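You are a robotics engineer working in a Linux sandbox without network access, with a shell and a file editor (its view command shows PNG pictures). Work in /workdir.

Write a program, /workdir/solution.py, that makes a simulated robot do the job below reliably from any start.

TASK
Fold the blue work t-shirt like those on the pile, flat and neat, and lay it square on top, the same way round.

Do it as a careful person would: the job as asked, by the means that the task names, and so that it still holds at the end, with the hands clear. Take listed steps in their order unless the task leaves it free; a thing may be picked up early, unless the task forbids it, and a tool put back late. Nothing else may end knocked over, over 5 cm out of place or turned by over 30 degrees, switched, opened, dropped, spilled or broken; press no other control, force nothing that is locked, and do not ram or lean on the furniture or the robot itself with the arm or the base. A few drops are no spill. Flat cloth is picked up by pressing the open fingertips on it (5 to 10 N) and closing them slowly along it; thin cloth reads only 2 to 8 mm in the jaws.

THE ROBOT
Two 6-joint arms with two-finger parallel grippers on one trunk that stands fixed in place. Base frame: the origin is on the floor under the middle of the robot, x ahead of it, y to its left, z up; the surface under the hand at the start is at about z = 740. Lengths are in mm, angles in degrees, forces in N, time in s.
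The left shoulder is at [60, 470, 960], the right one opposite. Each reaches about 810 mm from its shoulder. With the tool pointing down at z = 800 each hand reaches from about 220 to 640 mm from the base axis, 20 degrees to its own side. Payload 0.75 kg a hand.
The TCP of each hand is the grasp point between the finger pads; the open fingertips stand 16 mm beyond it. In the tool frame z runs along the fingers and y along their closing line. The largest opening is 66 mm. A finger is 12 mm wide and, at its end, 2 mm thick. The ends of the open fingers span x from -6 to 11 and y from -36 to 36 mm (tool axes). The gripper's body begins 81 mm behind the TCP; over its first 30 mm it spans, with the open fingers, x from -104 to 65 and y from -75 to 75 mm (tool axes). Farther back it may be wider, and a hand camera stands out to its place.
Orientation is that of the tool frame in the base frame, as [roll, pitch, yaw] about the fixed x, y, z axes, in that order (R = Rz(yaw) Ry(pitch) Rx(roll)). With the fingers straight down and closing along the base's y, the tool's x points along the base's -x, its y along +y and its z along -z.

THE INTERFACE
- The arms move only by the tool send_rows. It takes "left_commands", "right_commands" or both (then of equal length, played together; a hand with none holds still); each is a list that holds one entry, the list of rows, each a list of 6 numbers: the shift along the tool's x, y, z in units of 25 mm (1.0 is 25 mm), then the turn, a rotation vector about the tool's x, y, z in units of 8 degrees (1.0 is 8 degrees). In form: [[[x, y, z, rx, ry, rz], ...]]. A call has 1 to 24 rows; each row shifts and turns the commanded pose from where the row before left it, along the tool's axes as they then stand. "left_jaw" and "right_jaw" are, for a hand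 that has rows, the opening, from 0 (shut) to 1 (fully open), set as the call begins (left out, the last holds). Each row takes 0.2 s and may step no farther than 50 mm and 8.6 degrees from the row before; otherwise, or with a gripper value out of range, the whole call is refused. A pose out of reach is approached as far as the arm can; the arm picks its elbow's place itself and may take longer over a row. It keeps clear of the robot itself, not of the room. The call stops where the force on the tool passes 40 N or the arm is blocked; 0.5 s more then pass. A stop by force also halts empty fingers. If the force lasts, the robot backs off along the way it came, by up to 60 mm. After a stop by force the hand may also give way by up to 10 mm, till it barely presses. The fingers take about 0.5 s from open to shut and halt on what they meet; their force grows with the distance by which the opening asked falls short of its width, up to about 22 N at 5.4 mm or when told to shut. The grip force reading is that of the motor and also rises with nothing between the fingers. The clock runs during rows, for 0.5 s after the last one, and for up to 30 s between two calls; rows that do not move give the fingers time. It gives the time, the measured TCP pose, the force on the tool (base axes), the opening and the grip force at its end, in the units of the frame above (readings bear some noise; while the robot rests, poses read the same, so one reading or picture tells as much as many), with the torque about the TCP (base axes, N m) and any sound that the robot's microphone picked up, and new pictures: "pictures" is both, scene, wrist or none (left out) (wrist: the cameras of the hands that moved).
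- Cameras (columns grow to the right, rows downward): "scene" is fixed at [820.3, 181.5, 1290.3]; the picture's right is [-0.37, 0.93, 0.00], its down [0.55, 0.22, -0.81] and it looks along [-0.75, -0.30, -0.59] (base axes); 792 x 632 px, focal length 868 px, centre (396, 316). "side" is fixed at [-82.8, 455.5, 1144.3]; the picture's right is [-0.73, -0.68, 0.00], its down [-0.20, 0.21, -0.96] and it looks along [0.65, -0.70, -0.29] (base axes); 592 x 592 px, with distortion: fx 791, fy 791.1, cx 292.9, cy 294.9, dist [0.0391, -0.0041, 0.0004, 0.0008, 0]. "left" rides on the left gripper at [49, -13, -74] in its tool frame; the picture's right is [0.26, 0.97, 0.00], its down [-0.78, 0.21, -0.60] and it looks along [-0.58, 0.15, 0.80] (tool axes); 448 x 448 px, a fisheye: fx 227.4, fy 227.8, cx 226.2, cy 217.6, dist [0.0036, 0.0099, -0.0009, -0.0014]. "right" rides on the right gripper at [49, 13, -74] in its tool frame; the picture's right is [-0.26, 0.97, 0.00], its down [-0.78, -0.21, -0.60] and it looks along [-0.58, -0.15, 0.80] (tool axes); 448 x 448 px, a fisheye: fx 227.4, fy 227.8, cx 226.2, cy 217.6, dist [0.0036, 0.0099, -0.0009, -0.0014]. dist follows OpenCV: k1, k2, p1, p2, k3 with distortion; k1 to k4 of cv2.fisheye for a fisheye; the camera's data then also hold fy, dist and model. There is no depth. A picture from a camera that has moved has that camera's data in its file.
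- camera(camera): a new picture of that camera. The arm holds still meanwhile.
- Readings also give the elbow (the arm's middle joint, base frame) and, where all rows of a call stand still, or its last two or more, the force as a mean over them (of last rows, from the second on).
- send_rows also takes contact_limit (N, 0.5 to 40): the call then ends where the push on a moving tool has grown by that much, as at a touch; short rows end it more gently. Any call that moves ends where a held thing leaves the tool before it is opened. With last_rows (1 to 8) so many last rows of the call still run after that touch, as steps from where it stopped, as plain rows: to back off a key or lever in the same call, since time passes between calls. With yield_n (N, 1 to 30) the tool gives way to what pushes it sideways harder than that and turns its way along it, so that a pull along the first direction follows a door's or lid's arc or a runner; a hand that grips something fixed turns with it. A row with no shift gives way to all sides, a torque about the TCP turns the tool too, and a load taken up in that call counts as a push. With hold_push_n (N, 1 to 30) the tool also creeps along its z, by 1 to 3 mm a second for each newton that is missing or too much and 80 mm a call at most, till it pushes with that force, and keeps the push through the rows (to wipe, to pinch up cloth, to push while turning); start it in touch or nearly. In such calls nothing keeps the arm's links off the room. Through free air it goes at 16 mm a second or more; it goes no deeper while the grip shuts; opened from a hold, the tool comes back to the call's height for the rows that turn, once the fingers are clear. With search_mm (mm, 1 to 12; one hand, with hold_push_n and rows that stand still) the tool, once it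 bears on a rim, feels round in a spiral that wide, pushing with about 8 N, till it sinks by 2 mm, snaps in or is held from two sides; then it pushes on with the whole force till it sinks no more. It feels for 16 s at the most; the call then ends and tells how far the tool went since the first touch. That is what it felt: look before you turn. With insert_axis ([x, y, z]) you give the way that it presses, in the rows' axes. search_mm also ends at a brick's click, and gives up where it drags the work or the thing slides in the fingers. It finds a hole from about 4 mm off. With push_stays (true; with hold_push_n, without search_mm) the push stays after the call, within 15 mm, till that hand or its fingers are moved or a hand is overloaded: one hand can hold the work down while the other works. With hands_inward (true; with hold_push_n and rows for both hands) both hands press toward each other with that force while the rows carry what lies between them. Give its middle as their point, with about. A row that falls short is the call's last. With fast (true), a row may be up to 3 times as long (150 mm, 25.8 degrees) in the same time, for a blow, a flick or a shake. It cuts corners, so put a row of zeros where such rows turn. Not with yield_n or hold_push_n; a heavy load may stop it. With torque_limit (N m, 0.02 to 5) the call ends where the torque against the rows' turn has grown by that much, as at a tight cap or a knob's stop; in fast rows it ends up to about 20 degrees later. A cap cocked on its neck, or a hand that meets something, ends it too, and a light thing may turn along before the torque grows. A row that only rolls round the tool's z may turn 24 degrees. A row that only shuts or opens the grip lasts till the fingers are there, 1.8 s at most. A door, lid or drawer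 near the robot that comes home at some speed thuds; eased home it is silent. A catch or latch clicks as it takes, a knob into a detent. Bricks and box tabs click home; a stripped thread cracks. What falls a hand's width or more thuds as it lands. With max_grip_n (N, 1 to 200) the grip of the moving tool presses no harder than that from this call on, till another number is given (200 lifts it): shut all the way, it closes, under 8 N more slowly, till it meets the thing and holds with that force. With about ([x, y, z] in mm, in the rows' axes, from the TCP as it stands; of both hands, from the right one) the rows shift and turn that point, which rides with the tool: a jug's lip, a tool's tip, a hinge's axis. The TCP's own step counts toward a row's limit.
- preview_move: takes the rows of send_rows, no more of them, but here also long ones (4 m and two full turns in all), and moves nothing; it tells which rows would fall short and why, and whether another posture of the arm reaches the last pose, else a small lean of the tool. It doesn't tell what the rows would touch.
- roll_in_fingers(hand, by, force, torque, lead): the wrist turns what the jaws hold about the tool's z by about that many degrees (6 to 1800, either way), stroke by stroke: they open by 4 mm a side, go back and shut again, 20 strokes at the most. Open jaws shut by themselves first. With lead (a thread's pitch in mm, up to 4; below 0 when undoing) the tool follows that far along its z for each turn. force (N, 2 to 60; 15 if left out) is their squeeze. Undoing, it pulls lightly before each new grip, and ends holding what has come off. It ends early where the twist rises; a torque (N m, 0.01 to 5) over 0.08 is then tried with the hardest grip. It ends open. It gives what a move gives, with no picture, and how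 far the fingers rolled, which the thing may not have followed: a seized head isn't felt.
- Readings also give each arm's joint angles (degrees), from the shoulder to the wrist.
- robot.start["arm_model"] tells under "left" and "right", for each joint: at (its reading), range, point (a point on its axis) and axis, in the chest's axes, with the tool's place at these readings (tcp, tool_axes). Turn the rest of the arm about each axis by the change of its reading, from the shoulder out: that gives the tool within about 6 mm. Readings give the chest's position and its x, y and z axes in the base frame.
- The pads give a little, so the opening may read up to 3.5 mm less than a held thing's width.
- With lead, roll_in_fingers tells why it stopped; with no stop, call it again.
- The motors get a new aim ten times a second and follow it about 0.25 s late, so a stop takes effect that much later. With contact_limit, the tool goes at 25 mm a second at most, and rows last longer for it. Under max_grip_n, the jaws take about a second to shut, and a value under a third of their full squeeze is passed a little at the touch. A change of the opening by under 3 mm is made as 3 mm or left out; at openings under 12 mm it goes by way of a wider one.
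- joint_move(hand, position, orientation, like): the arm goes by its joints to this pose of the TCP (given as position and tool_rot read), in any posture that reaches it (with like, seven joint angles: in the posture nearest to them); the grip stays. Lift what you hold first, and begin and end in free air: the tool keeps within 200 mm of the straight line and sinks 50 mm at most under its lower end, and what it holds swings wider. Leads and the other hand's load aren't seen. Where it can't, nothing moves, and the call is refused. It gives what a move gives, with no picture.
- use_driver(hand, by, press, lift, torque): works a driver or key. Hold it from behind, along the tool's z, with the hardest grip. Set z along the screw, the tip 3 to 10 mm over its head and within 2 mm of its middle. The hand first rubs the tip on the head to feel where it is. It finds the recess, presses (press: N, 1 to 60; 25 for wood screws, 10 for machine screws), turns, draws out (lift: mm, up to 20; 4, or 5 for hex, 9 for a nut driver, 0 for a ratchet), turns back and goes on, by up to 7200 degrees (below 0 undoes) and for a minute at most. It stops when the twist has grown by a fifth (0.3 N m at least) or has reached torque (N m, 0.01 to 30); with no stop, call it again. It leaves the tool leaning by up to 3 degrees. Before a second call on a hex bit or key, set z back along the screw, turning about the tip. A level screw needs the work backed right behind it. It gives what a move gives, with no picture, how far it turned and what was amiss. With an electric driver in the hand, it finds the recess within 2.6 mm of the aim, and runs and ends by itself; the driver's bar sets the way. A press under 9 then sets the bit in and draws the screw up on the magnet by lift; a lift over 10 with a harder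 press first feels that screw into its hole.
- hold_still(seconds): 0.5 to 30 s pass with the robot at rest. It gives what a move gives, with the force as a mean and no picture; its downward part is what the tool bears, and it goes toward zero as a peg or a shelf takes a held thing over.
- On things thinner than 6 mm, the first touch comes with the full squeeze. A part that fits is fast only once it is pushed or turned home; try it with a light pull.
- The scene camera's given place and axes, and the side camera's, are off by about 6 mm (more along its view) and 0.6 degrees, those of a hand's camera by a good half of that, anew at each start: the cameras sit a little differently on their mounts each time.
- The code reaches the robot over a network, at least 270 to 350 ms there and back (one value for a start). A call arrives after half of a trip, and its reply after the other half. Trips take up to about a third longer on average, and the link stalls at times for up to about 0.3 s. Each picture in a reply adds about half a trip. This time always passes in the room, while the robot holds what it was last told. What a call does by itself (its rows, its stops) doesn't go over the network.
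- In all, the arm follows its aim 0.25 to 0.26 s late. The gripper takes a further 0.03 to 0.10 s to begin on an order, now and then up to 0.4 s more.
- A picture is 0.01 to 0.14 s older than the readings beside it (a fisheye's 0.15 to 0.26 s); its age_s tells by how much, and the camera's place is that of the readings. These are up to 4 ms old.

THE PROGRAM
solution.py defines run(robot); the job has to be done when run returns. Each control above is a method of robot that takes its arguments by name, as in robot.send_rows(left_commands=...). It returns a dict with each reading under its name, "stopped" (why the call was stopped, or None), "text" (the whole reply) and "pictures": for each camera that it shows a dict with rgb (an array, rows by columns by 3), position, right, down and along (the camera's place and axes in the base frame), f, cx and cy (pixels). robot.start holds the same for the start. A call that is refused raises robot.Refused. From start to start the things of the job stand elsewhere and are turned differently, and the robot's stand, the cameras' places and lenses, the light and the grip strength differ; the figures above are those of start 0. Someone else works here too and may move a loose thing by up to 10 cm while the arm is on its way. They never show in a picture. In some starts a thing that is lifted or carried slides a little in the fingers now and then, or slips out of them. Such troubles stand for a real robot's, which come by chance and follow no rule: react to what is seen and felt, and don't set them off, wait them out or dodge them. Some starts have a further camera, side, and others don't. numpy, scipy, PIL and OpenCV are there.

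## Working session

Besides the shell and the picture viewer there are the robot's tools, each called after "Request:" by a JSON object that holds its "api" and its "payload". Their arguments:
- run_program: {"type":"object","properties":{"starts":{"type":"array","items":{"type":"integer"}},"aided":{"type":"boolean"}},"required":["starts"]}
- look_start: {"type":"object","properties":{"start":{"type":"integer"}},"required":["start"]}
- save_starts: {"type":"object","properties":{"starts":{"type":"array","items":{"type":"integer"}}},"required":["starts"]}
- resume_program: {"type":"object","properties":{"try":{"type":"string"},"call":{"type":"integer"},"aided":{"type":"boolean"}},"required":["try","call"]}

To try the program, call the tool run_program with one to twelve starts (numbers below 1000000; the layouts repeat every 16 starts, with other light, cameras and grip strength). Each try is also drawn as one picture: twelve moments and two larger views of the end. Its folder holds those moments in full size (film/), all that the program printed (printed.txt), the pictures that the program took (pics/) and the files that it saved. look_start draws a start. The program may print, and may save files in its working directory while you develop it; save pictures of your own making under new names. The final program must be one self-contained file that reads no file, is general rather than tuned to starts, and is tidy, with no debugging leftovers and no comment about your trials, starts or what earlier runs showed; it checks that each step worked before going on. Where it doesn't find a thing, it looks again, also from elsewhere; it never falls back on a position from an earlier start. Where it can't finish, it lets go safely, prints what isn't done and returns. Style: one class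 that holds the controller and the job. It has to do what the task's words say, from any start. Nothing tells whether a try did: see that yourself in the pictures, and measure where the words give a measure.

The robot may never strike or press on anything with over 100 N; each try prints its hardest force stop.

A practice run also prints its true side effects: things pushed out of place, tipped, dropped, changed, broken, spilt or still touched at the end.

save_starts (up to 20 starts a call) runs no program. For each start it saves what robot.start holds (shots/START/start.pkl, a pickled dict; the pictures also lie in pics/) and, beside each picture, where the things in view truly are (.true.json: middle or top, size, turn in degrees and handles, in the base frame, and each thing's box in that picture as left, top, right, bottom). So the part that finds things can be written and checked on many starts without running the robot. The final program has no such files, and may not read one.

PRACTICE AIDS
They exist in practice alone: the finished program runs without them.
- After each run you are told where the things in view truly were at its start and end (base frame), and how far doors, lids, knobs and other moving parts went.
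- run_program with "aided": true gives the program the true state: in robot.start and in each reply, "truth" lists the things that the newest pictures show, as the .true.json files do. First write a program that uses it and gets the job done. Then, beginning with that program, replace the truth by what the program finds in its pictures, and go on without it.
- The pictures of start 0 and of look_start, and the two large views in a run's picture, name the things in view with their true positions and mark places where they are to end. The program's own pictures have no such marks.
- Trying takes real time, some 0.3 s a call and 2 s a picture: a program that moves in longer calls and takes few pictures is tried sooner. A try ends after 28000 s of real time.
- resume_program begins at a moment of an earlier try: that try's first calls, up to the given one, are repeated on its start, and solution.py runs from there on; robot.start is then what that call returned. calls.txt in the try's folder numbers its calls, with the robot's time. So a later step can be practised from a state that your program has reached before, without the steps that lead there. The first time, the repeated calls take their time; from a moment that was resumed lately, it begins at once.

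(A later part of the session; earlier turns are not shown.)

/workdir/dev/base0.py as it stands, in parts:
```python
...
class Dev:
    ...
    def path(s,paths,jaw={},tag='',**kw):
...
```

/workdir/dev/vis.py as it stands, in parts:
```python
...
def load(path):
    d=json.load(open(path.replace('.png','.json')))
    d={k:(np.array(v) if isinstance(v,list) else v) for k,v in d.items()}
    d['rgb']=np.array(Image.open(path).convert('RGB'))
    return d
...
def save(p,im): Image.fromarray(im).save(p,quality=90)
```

View /workdir/tmp/o.jpg

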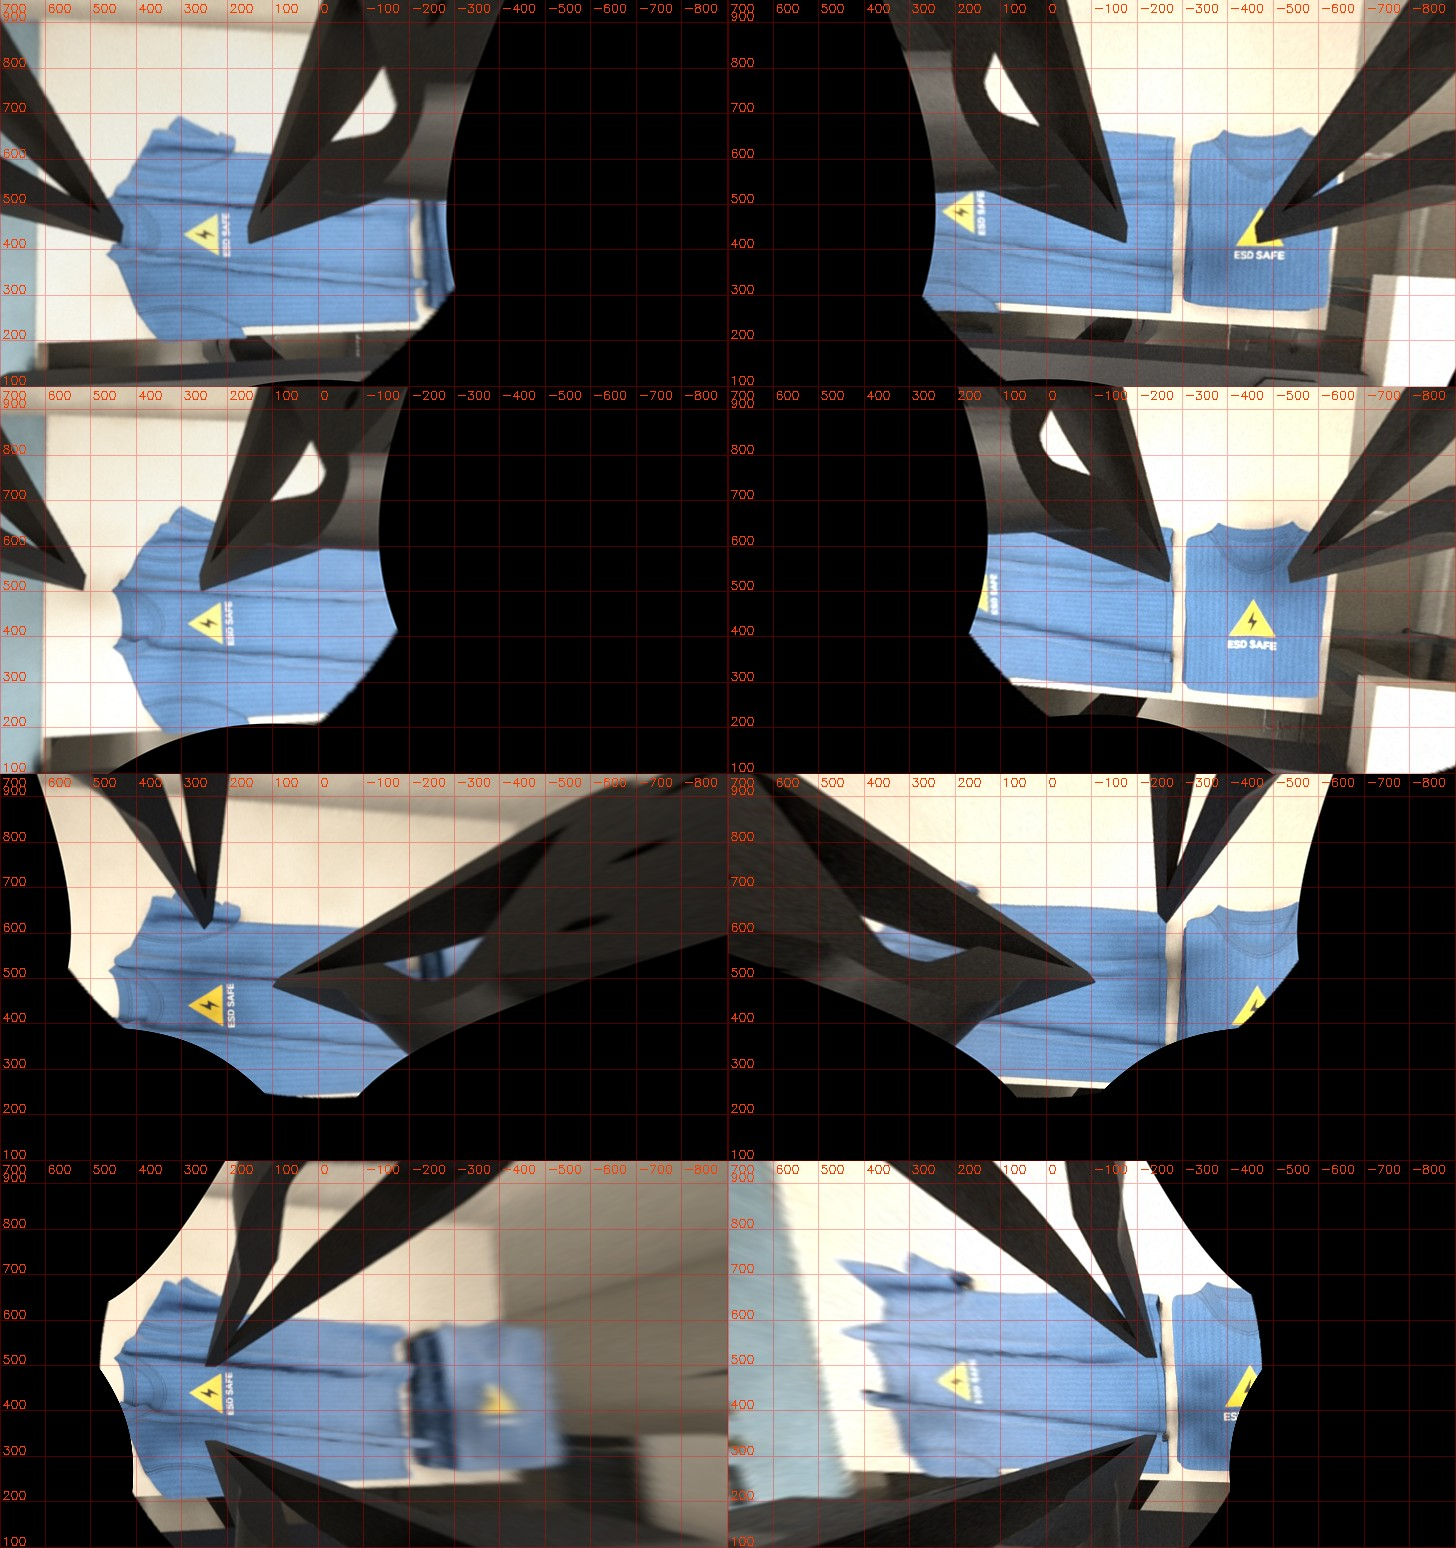

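```bash
cd /workdir; cat > dev/calib.py <<'EOF'
import sys; sys.path.insert(0,'dev')
from vis import *
from scipy.spatial.transform import Rotation as Rot
from scipy.spatial import cKDTree
from scipy import ndimage as ndi
np.set_printoptions(precision=2,suppress=True,linewidth=170)
def rays(c,uv):
    a=(uv[:,0]-c['cx'])/c['f']; b=(uv[:,1]-c['cy'])/c.get('fy',c['f'])
    if c.get('model')=='fisheye':
        td=np.hypot(a,b)+1e-9; th=td.copy(); k=c['dist']
        for _ in range(6): th=td/(1+k[0]*th**2+k[1]*th**4+k[2]*th**6+k[3]*th**8)
        return np.stack([np.sin(th)*a/td,np.sin(th)*b/td,np.cos(th)],1)
    if c.get('dist') is not None:
        p=cv2.undistortPoints(np.stack([a,b],1)[:,None],np.eye(3),np.array(c['dist']))[:,0]; a,b=p.T
    d=np.stack([a,b,np.ones_like(a)],1); return d/np.linalg.norm(d,axis=1)[:,None]
def feats(c):
    im=cv2.GaussianBlur(c['rgb'].astype('f4'),(0,0),.8); R,G,B=im.transpose(2,0,1); S=R+G+B+30
    h,w=R.shape; inside=np.ones((h,w),bool)
    if c.get('model')=='fisheye':
        inside=np.hypot(*(np.mgrid[:h,:w]-np.array([c['cy'],c['cx']])[:,None,None]))<238
    inside[:3]=inside[-3:]=0; inside[:,:3]=inside[:,-3:]=0
    bl=(B-R)/S; core=(bl>.12)&(B>70)&inside
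    cloth=np.median(im[core],0); light=(bl<.03)&(G>1.15*cloth[1])&inside; table=np.median(im[light],0)
    v=B-R; mid=(cloth[2]-cloth[0]+table[2]-table[0])/2
    yl=(R+G)/2-B
    out=[]
    for kind,f,lev in ((0,v,mid),(1,yl,None)):
        if kind==1:
            y=(yl/S>.13)&(R>110)&inside
            if y.sum()<30: continue
            lev=(np.median(yl[y])+(cloth[0]+cloth[1])/2-cloth[2])/2
            m=(f>lev)&ndi.binary_dilation(y,iterations=3)
        else: m=f>lev
        cs,_=cv2.findContours(m.astype('u1'),cv2.RETR_EXTERNAL,cv2.CHAIN_APPROX_NONE)
        cs=[k[:,0] for k in cs if len(k)>40]
        if not cs: continue
        p=np.vstack(cs)[::2].astype(float)
        g=cv2.GaussianBlur(f,(0,0),1.5); gy,gx=np.gradient(g)
        at=lambda a,q: ndi.map_coordinates(a.astype('f4'),q.T[::-1],order=1,mode='nearest')
        n=-np.stack([at(gx,p),at(gy,p)],1); n/=np.linalg.norm(n,axis=1)[:,None]+1e-9
        t=np.arange(-4,4.01,.5); prof=np.stack([at(f,p+n*s) for s in t],1)
        hi=prof[:,:2].mean(1); lo=prof[:,-2:].mean(1)
        off=np.clip((prof-lo[:,None])/(hi-lo+1e-6)[:,None],0,1).sum(1)*.5-4.25
        p=p+n*off[:,None]
        o=p+4*n; i=p-4*n
        ok=(at(inside,o)>.99)&(at(inside,i)>.99)
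        if kind==0: ok&=(at(G,o)>.72*table[1])&(at(bl,o)<.04)&(at(bl,i)>.1)&(at(yl/S,o)<.11)
        else: ok&=(at(bl,o)>.08)&(at(B,o)>.6*cloth[2])
        out.append((kind,p[ok],n[ok]))
    K=np.concatenate([np.full(len(p),k) for k,p,n in out]); P=np.vstack([p for k,p,n in out]); N=np.vstack([n for k,p,n in out])
    return K,P,N
def frame(c): return np.array([c['right'],c['down'],c['along']]).T
def onplane(o,R,r,z=742):
    d=r@R.T; t=(z-o[2])/np.minimum(d[:,2],-1e-3); return o[:2]+d[:,:2]*t[:,None]
def twists(model,q):
    R=np.eye(3); t=np.zeros(3); out=[]
    for a,p,q0,qi in zip(model['axis'],model['point'],model['at'],q):
        a=np.array(a,float); p=np.array(p,float)+[0,0,960]
        if not a.any(): continue
        a/=np.linalg.norm(a); out.append((R@a,R@p+t))
        Q=Rot.from_rotvec(a*np.radians(qi-q0)).as_matrix(); t=R@(p-Q@p)+t; R=R@Q
    return out,R@(np.array(model['tcp'])+[0,0,960])+t
def adjust(V,pose,npar,prior,extra=None,gates=(60,45,30,20,12,8,6,5,5,5)):
    x=np.zeros(npar)
    for gate in gates:
        def proj(x): 
            out=[]
            for i,v in enumerate(V):
                o,R=pose(i,x); out.append(onplane(o,R,v['r']))
            return out
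        P=proj(x); N=[]; W=[]
        for i,v in enumerate(V):
            o,R=pose(i,x); tt=onplane(o,R,v['rt'])-P[i]; nn=onplane(o,R,v['rn'])-P[i]
            n=np.stack([tt[:,1],-tt[:,0]],1); n/=np.linalg.norm(n,axis=1)[:,None]; s=(n*nn).sum(1); N.append(n*np.sign(s)[:,None]); W.append(np.abs(s))
        J=[np.zeros((len(p),2,npar)) for p in P]
        for k in range(npar):
            dx=np.zeros(npar); dx[k]=1e-3
            for j,p in enumerate(proj(x+dx)): J[j][:,:,k]=(p-P[j])/1e-3
        H=np.diag(1/prior**2); g=-x/prior**2; res=[]
        F=[np.c_[P[i],N[i]*gate*1.2,V[i]['k']*1000] for i in range(len(V))]; T=[cKDTree(f) for f in F]
        for i in range(len(V)):
            for j in range(len(V)):
                if i==j: continue
                d,m=T[j].query(F[i],distance_upper_bound=gate+3); a=np.where(np.isfinite(d))[0]; m=m[a]
                n=N[j][m]; r=((P[i][a]-P[j][m])*n).sum(1); A=np.einsum('na,nak->nk',n,J[i][a]-J[j][m])
                sig2=(1+W[i][a]**2*.3+W[j][m]**2*.3)
                w=1/sig2/(1+r**2/(sig2+(gate/4)**2))/(len(V)*4)
                H+=(A*w[:,None]).T@A; g-=(A*w[:,None]).T@r; res.append(r)
        if extra:
            for (pt,sg) in extra:
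                pass
        x=x+np.linalg.solve(H,g)
    res=np.concatenate(res)
    return x,np.median(np.abs(res)),len(res),np.sqrt(np.diag(np.linalg.inv(H)))
def views(run,tags=('start','cal')):
    rec=pickle.load(open(run+'/recs.pkl','rb')); model=rec[0][1]['arm_model']; V=[]
    sh=[t for t in rec[0][1]['truth'] if 'work' in t['name']][0] if isinstance(rec[0][1]['truth'],list) else rec[0][1]['truth']['things'][0]
    for t,r in rec:
        if t not in tags: continue
        for h,c in r['pictures'].items():
            K,P,N=feats(c); v=dict(c=c,h=h,o=np.array(c['position']),R=frame(c))
            rr=rays(c,P); p=onplane(v['o'],v['R'],rr); d=rr@v['R'].T
            ok=(p[:,1]>sh['centre'][1]-345+ (0 if h!='right' else -45))&(p[:,1]<sh['centre'][1]+420)&(d[:,2]<-.35)&(p[:,0]>170)&(p[:,0]<800)
            v.update(k=K[ok],r=rr[ok],rt=rays(c,P[ok]+N[ok][:,::-1]*[1,-1]),rn=rays(c,P[ok]+N[ok]),uv=P[ok])
            if h in model:
                v['tw'],tcp=twists(model[h],r[h+'_joint angles']); v['tcp']=np.array(r[h+'_position']); v['q']=r[h+'_joint angles']
                v['T']=Rot.from_euler('xyz',r[h+'_tool_rot'],degrees=True).as_matrix(); v['fk']=tcp-v['tcp']
            if ok.sum()>20: V.append(v)
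    return V,sh
def draw(V,pose,x,name):
    im=np.full((700,1100,3),255,'u1')
    for i,v in enumerate(V):
        o,R=pose(i,x); col=dict(left=(255,0,0),right=(0,0,255),scene=(0,160,0),side=(200,160,0))[v['h']]
        for p in onplane(o,R,v['r']): cv2.circle(im,(int(550-p[1]),int(850-p[0])),0,col,-1)
    return im
if __name__=='__main__':
  ims=[]
  for s in (4,7,13,5):
    V,sh=views(f'runs/004_start{s}')
    base=dict(left=0,right=12,scene=24,side=30)
    def pose(i,x):
        v=V[i]; b=base[v['h']]; o=v['o']; R=v['R']
        if 'tw' in v:
            o=o+R@x[b+6:b+9]; R=R@Rot.from_rotvec(np.radians(x[b+9:b+12])).as_matrix()
            for (a,p),d in list(zip(v['tw'],x[b:b+6]))[::-1]:
                Q=Rot.from_rotvec(a*np.radians(d)).as_matrix(); o=p+Q@(o-p); R=Q@R
            return o,R
        return o+R@x[b:b+3],R@Rot.from_rotvec(np.radians(x[b+3:b+6])).as_matrix()
    arm=[1,1,1,3,3,3,2,2,2,.3,.3,.3]; fx=[4,4,6,.4,.4,.4]
    x,m,n,sd=adjust(V,pose,36,np.array(arm*2+fx*2,float))
    print(s,m,n,[v['fk'] for v in V if 'fk' in v][-1]); print(x[:12],'\n',x[12:24],'\n',x[24:]); print(sd[:12])
    ims.append(draw(V,pose,x,s))
  save('tmp/o.png',cv2.resize(np.vstack([np.hstack(ims[:2]),np.hstack(ims[2:])]),None,fx=.8,fy=.8,interpolation=cv2.INTER_AREA))
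EOF
time python3 dev/calib.py
```

```text
4 1.0811339434480343 17215 [-0.01 -0.02 -0.01]
[-1.13 -0.06  1.36  1.68 -3.7  -1.87  1.7  -0.49 -4.47 -0.32  0.16  0.1 ] 
 [-0.6   0.34 -0.23  4.37 -3.19  1.3  -1.99  3.19 -3.29 -0.17  0.04  0.09] 
 [-3.84 -1.   -0.54 -0.11 -0.66 -0.47 -0.87  3.86 -9.04  0.03  0.06 -0.22]
[0.16 0.19 0.2  0.09 0.16 0.31 0.72 0.84 0.77 0.1  0.19 0.25]
7 0.8169935166335415 15638 [-0.2  -0.56  0.38]
[ 1.45 -0.15  0.61 -3.47 -1.59  3.51  1.79  0.39  0.64  0.11  0.24  0.09] 
 [-0.71  0.61 -0.65  2.24 -0.38  0.54 -4.85  1.15  0.15 -0.11  0.04  0.15] 
 [ 2.85  2.82 17.15 -0.63  0.06 -0.47 -2.65  0.06 -3.14  0.02 -0.25 -0.01]
[0.14 0.2  0.24 0.09 0.17 0.31 0.82 0.79 0.75 0.11 0.2  0.25]
13 0.7679651436592938 14368 [-0.41 -0.13 -0.45]
[ 0.48  0.48  0.26  1.85 -2.97 -1.45  1.68  1.85 -4.04 -0.54 -0.18 -0.16] 
 [-2.09  1.27 -1.19  3.15  3.19 -3.19  4.75 -0.01 -1.52 -0.01  0.31  0.08] 
 [-5.14  1.55  4.43 -0.07 -0.55  0.3   0.06 -0.57 -3.26 -0.2   0.28  0.48]
[0.13 0.26 0.27 0.1  0.2  0.32 0.83 0.94 0.9  0.09 0.19 0.25]
5 1.3428299094482077 18967 [0.28 0.35 0.49]
[-0.38  0.13 -1.   -1.47  2.67 -0.59 -0.36 -7.57  0.9  -0.24 -0.15 -0.1 ] 
 [-1.29  0.62 -1.53  3.52  2.61 -2.39 -1.52 -1.16 -1.2   0.    0.11  0.08] 
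 [ 4.4  -1.27 -5.1   0.27  0.33 -0.02 -0.26  0.83 -3.02 -0.18 -0.13  0.09]
[0.14 0.2  0.23 0.09 0.16 0.31 0.8  0.89 0.81 0.11 0.2  0.25]
real	0m7.271s
user	0m6.959s
sys	0m0.384s
```

View /workdir/tmp/o.png

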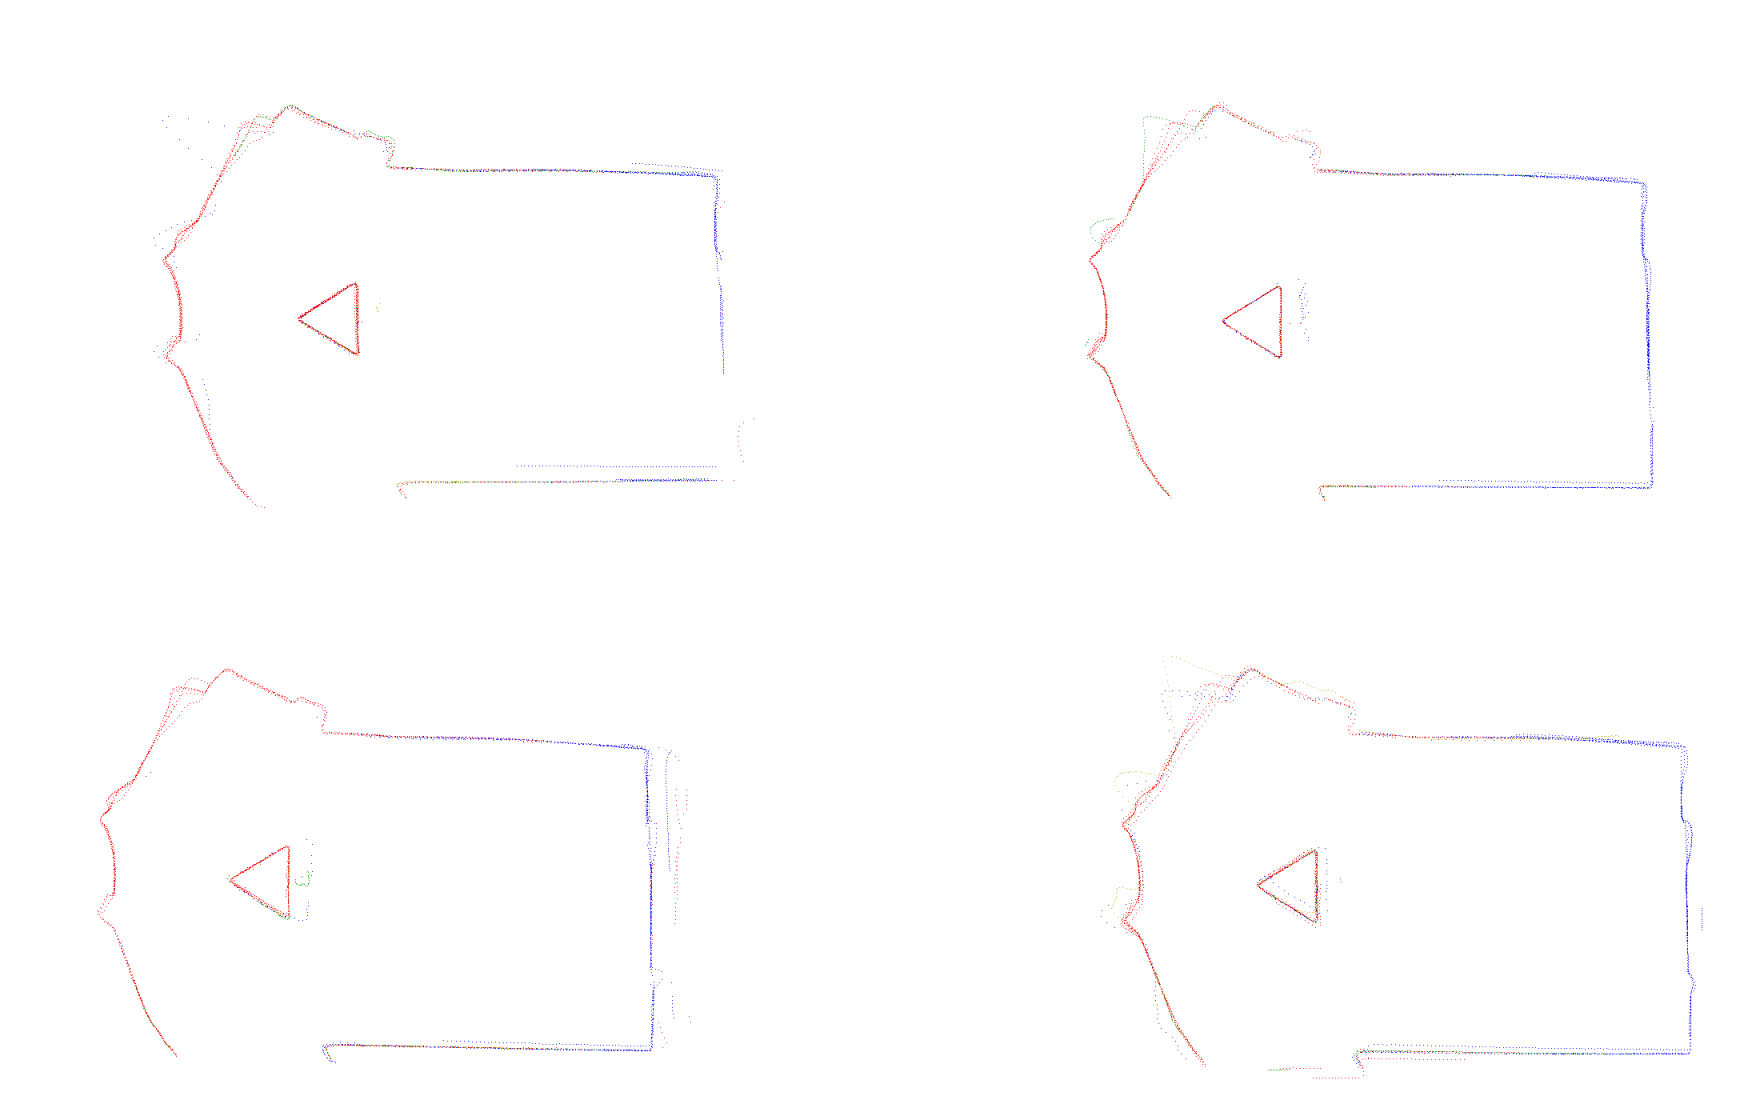

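```bash
cd /workdir; cat > dev/calib2.py <<'EOF'
from calib import *
for s in (4,7,13,5):
    V,sh=views(f'runs/004_start{s}')
    base=dict(left=0,right=12,scene=24,side=30)
    def pose(i,x):
        v=V[i]; b=base[v['h']]; o=v['o']; R=v['R']
        if 'tw' in v:
            o=o+R@x[b+6:b+9]; R=R@Rot.from_rotvec(np.radians(x[b+9:b+12])).as_matrix()
            for (a,p),d in list(zip(v['tw'],x[b:b+6]+np.r_[0,0,0,x[36+3*i:39+3*i]]))[::-1]:
                Q=Rot.from_rotvec(a*np.radians(d)).as_matrix(); o=p+Q@(o-p); R=Q@R
            return o,R
        return o+R@x[b:b+3],R@Rot.from_rotvec(np.radians(x[b+3:b+6])).as_matrix()
    arm=[1,1,1,3,3,3,2,2,2,.3,.3,.3]; fx=[4,4,6,.4,.4,.4]
    x,m,n,sd=adjust(V,pose,36+3*len(V),np.array(arm*2+fx*2+[.7]*3*len(V),float))
    print(s,m,n); 
    for h in ('left','right'):
      print(h,x[base[h]:base[h]+12])
      for i,v in enumerate(V):
        if v['h']==h:
            com=v['tcp']+v['T']@[-12,0,-110]
            tau=[np.cross(com-p,[0,0,-1])@a for a,p in v['tw'][3:]]
            o,R=pose(i,x); b=base[h]; tcp=v['tcp']
            for (a,p),d in list(zip(v['tw'],x[b:b+6]+np.r_[0,0,0,x[36+3*i:39+3*i]]))[::-1]: tcp=p+Rot.from_rotvec(a*np.radians(d)).as_matrix()@(tcp-p)
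            print('   ',np.array(v['q'])[4:],'dev',x[36+3*i:39+3*i],'tau',np.round(tau),'tcp err',np.round(tcp-v['tcp'],1))
EOF
cd /workdir; PYTHONPATH=dev python3 dev/calib2.py
```

```text
Traceback (most recent call last):
  File "/workdir/dev/calib2.py", line 1, in <module>
    from calib import *
  File "/workdir/dev/calib.py", line 2, in <module>
    from vis import *
  File "/workdir/dev/vis.py", line 1, in <module>
    import numpy as np, cv2, json, pickle, os, glob
ModuleNotFoundError: No module named 'cv2'
```

```bash
cd /workdir; python3 dev/calib2.py
```

```text
4 0.5141251676710257 18107
left [-0.07 -0.    1.    1.45 -3.75 -1.42  0.97 -1.78  0.28 -0.09  0.03  0.01]
    [ 0.  82.1 42.7] dev [ 0.05 -0.02  0.18] tau [ 8.  8. -0.] tcp err [ 3.3 -9.4 -5. ]
    [  9.5 112.2  38.6] dev [-0.06 -0.02  0.04] tau [-7. -8.  0.] tcp err [ 5.6 -9.9 -6. ]
    [  8.5 125.5  23.1] dev [ 0.34 -0.25 -0.32] tau [ -7. -16.   0.] tcp err [ 8.9 -9.1 -6.9]
    [ 0.  86.3 -1.5] dev [-0.17  0.1   0.06] tau [-1. 12.  0.] tcp err [ 4.6 -8.5 -4.9]
    [  0.   62.7 -55.5] dev [ 0.04 -0.36 -0.06] tau [-8.  7.  0.] tcp err [ 4.8 -8.  -4.3]
    [-5.6 65.  34.9] dev [-0.14  0.34  0.02] tau [14. 23.  0.] tcp err [ 3.5 -6.9 -3.9]
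right [-1.22 -0.61  0.51  4.52 -2.33  1.32  0.35  0.6  -0.05 -0.01 -0.02 -0.01]
    [ 0.  80.  35.2] dev [ 0.04 -0.14 -0.04] tau [ 7.  8. -0.] tcp err [1.6 8.9 2.6]
    [  6.6 108.7  26.2] dev [-0.23 -0.47  0.18] tau [ -5. -12.   0.] tcp err [3.8 9.1 1.7]
    [  3.9 122.4   9.5] dev [ 0.68  0.64 -0.07] tau [ -3. -19.   0.] tcp err [2.7 6.6 2.6]
    [  0.3  79.5 -12. ] dev [-0.12 -0.03  0.01] tau [-3. 10.  0.] tcp err [3.5 7.1 3.1]
    [  0.2  60.4 -69.9] dev [ 0.15 -0.39 -0.11] tau [-10.   3.   0.] tcp err [5.1 8.1 2.3]
    [-3.9 59.3 23.6] dev [-0.29  0.26  0.11] tau [ 9. 25.  0.] tcp err [3.6 3.8 3.4]
7 0.5194322501632979 15760
left [ 1.24 -0.1   0.2  -3.22 -0.41  3.22 -0.46 -1.01 -0.54 -0.1   0.1   0.05]
    [ 0.  98.5 53.8] dev [ 0.26 -0.01  0.2 ] tau [ 9.  6. -0.] tcp err [ 0.3 -0.8  0.1]
    [ 10.2 114.1  41.5] dev [-0.11 -0.01  0.24] tau [ -7. -11.  -0.] tcp err [ 1.   0.5 -2. ]
    [  9.6 126.1  26.9] dev [-0.44 -0.05 -0.19] tau [ -7. -16.   0.] tcp err [ 0.9 -0.4 -1.7]
    [-0.3 88.3  1.5] dev [-0.06 -0.08  0.15] tau [ 1. 13. -0.] tcp err [ 0.7 -0.9  0.3]
    [ -0.3  63.6 -51.5] dev [ 0.03 -0.15 -0.14] tau [-8.  8. -0.] tcp err [1.5 0.  0.1]
    [-6.4 67.1 38.6] dev [ 0.15  0.28 -0.09] tau [16. 23.  0.] tcp err [-0.8 -1.8  1.2]
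right [-0.54 -0.27  0.1   2.4   0.08  1.02 -3.26 -0.92  1.39 -0.04  0.05  0.13]
    [ 0.  79.  42.2] dev [ 0.22 -0.25  0.04] tau [ 8.  7. -0.] tcp err [-3.2  3.7  1.7]
    [  6.2 108.   23.1] dev [-0.06 -0.23  0.21] tau [ -5. -12.   0.] tcp err [-1.7  4.   2.1]
    [  2.8 121.3   6.1] dev [-0.14  0.35 -0.2 ] tau [ -3. -19.   0.] tcp err [-2.2  2.3  2.6]
    [  0.4  78.1 -14.9] dev [ 0.1  -0.12 -0.06] tau [-4. 10.  0.] tcp err [-1.9  3.7  1.9]
    [  0.5  60.  -74.2] dev [ 0.31 -0.1  -0.1 ] tau [-11.   2.   0.] tcp err [-1.3  4.6  1.5]
    [-3.2 58.  20.4] dev [-0.31  0.36  0.16] tau [ 7. 26.  0.] tcp err [-2.3  0.9  1.3]
13 0.41746796414251924 14453
left [ 0.21 -0.11  0.43  1.84 -2.84 -1.97  1.11 -0.17 -0.77 -0.14 -0.1  -0.08]
    [ 0.  92.4 37.9] dev [-0.17 -0.14  0.02] tau [ 7.  8. -0.] tcp err [  2.5 -11.   -1.4]
    [  7.9 109.8  32.2] dev [-0.27 -0.11  0.1 ] tau [-5. -9. -0.] tcp err [  3.7 -10.4  -2.4]
    [  5.8 124.7  15.6] dev [-0.13 -0.36 -0.05] tau [ -5. -19.   0.] tcp err [ 7.5 -9.3 -3.6]
    [ 0.3 82.7 -7.1] dev [0.23 0.24 0.09] tau [-2. 10.  0.] tcp err [  1.3 -11.4  -1.1]
    [  0.   61.7 -63.4] dev [ 0.28 -0.   -0.09] tau [-9.  4.  0.] tcp err [  3.2 -10.3  -1. ]
    [-5.  62.2 29. ] dev [ 0.16  0.21 -0.18] tau [12. 23.  0.] tcp err [  2.3 -10.5  -0.2]
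right [-1.79  0.27  0.88  3.62  1.6  -3.25  2.35  0.63 -0.02 -0.    0.08 -0.04]
    [  0.1 102.6  61.7] dev [-0.41 -0.14  0.  ] tau [10.  4. -0.] tcp err [ 0.3 -7.7 -6.2]
    [  8.4 109.7  32.5] dev [-0.06 -0.19  0.15] tau [ -6. -11.  -0.] tcp err [-4.6 -3.7 -2.4]
    [  6.4 122.3  15.7] dev [ 0.16  0.65 -0.02] tau [ -6. -16.   0.] tcp err [-7.4 -5.7 -1.6]
    [ 0.5 82.7 -7.1] dev [ 0.09  0.11 -0.05] tau [-3. 10.  0.] tcp err [-6.8 -7.2 -6. ]
    [  0.6  61.5 -63.3] dev [ 0.22  0.08 -0.09] tau [-10.   5.   0.] tcp err [-10.   -4.6  -5. ]
    [-4. 62. 29.] dev [ 0.21 -0.42 -0.17] tau [11. 24.  0.] tcp err [-6.6 -7.7 -8.1]
5 0.6146914214860701 20685
left [ 0.53  0.17 -0.   -1.59  1.52  0.19 -0.26 -3.52  0.03 -0.08  0.01  0.02]
    [ -0.1 102.   62.5] dev [-0.07 -0.13 -0.  ] tau [11.  4. -0.] tcp err [-1.1  4.5 -1.2]
    [ 11.2 116.5  44.6] dev [-0.51 -0.23  0.04] tau [-7. -8. -0.] tcp err [-1.3  4.6 -1.5]
    [ 11.4 124.7  33.2] dev [ 0.63  0.47 -0.2 ] tau [ -9. -13.   0.] tcp err [-6.1  2.2 -0. ]
    [-0.8 92.6  6.6] dev [0.1  0.18 0.12] tau [ 3. 14. -0.] tcp err [-3.9  4.3 -1.5]
    [ -0.7  64.4 -45. ] dev [-0.06 -0.12  0.19] tau [-7. 10. -0.] tcp err [-2.5  4.4 -1.1]
    [-7.4 70.  44. ] dev [-0.19 -0.09 -0.14] tau [18. 22.  0.] tcp err [-2.8  3.9 -1.5]
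right [-1.41 -0.46  0.67  3.9   1.44 -2.56 -1.13 -0.05  0.92  0.12  0.01  0.  ]
    [-0.1 87.6 17.3] dev [-0.1  -0.04  0.1 ] tau [ 4. 10. -0.] tcp err [-8.4  0.9  0.3]
    [  4.6 108.1  19.2] dev [-0.15 -0.04  0.15] tau [ -3. -12.  -0.] tcp err [-8.   1.4  2.6]
    [  2.3 115.3   6.7] dev [ 0.36  0.51 -0.34] tau [ -2. -17.   0.] tcp err [-9.   2.3  3.8]
    [ -0.7  75.1 -12.4] dev [-0.02 -0.07  0.01] tau [-1. 12. -0.] tcp err [-8.  -1.3  0.4]
    [ -0.5  58.3 -71.9] dev [-0.06 -0.35  0.02] tau [-9.  5. -0.] tcp err [-8.   1.2 -0.2]
    [-4.6 55.1 22.7] dev [ 0.19  0.07 -0.08] tau [10. 27.  0.] tcp err [-8.6 -2.5 -1.4]
```

```bash
cd /workdir; python3 - <<'EOF'
import sys; sys.path.insert(0,'dev')
from calib import *
def line_xz(s,cam,pts):
    c=load(f'shots/{s}/pics/000_{cam}.png'); d=rays(c,np.array(pts,float))@frame(c).T
    return c['position'][[0,2]], (d[:,[0,2]]/np.abs(d[:,[2]])).mean(0), d[:,0]/np.abs(d[:,2])
a=line_xz(0,'scene',[(0,183),(792,378)]); a2=line_xz(0,'scene',[(0,213),(792,428)])
b=line_xz(4,'scene',[(792,448),(580,630)])
print(a,a2,b)
for u in (a,a2):
    t=np.linalg.solve(np.array([u[1],-b[1]]).T,b[0]-u[0]); print(u[0]+u[1]*t[0])
import pickle
print({tuple(np.round(pickle.load(open(f'shots/{s}/start.pkl','rb'))['left_position']).astype(int).tolist()):s for s in range(16)})
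EOF
```

```text
(array([ 820.3, 1290.3]), array([-1.39, -1.  ]), array([-1.42, -1.36])) (array([ 820.3, 1290.3]), array([-1.26, -1.  ]), array([-1.3 , -1.22])) (array([ -57.7, 1317.4]), array([ 0.46, -1.  ]), array([0.46, 0.45]))
[168.49 821.44]
[184.34 786.68]
{(392, 142, 976): 0, (282, 63, 1076): 1, (272, 99, 1072): 2, (332, 117, 991): 3, (380, 174, 985): 4, (287, 29, 1045): 5, (286, 34, 1048): 6, (344, 77, 1038): 7, (349, 229, 1038): 8, (330, 126, 1036): 9, (318, 154, 1026): 10, (340, 91, 975): 11, (325, 138, 1028): 12, (326, 262, 1072): 13, (332, 120, 1018): 14, (336, 105, 1024): 15}
```

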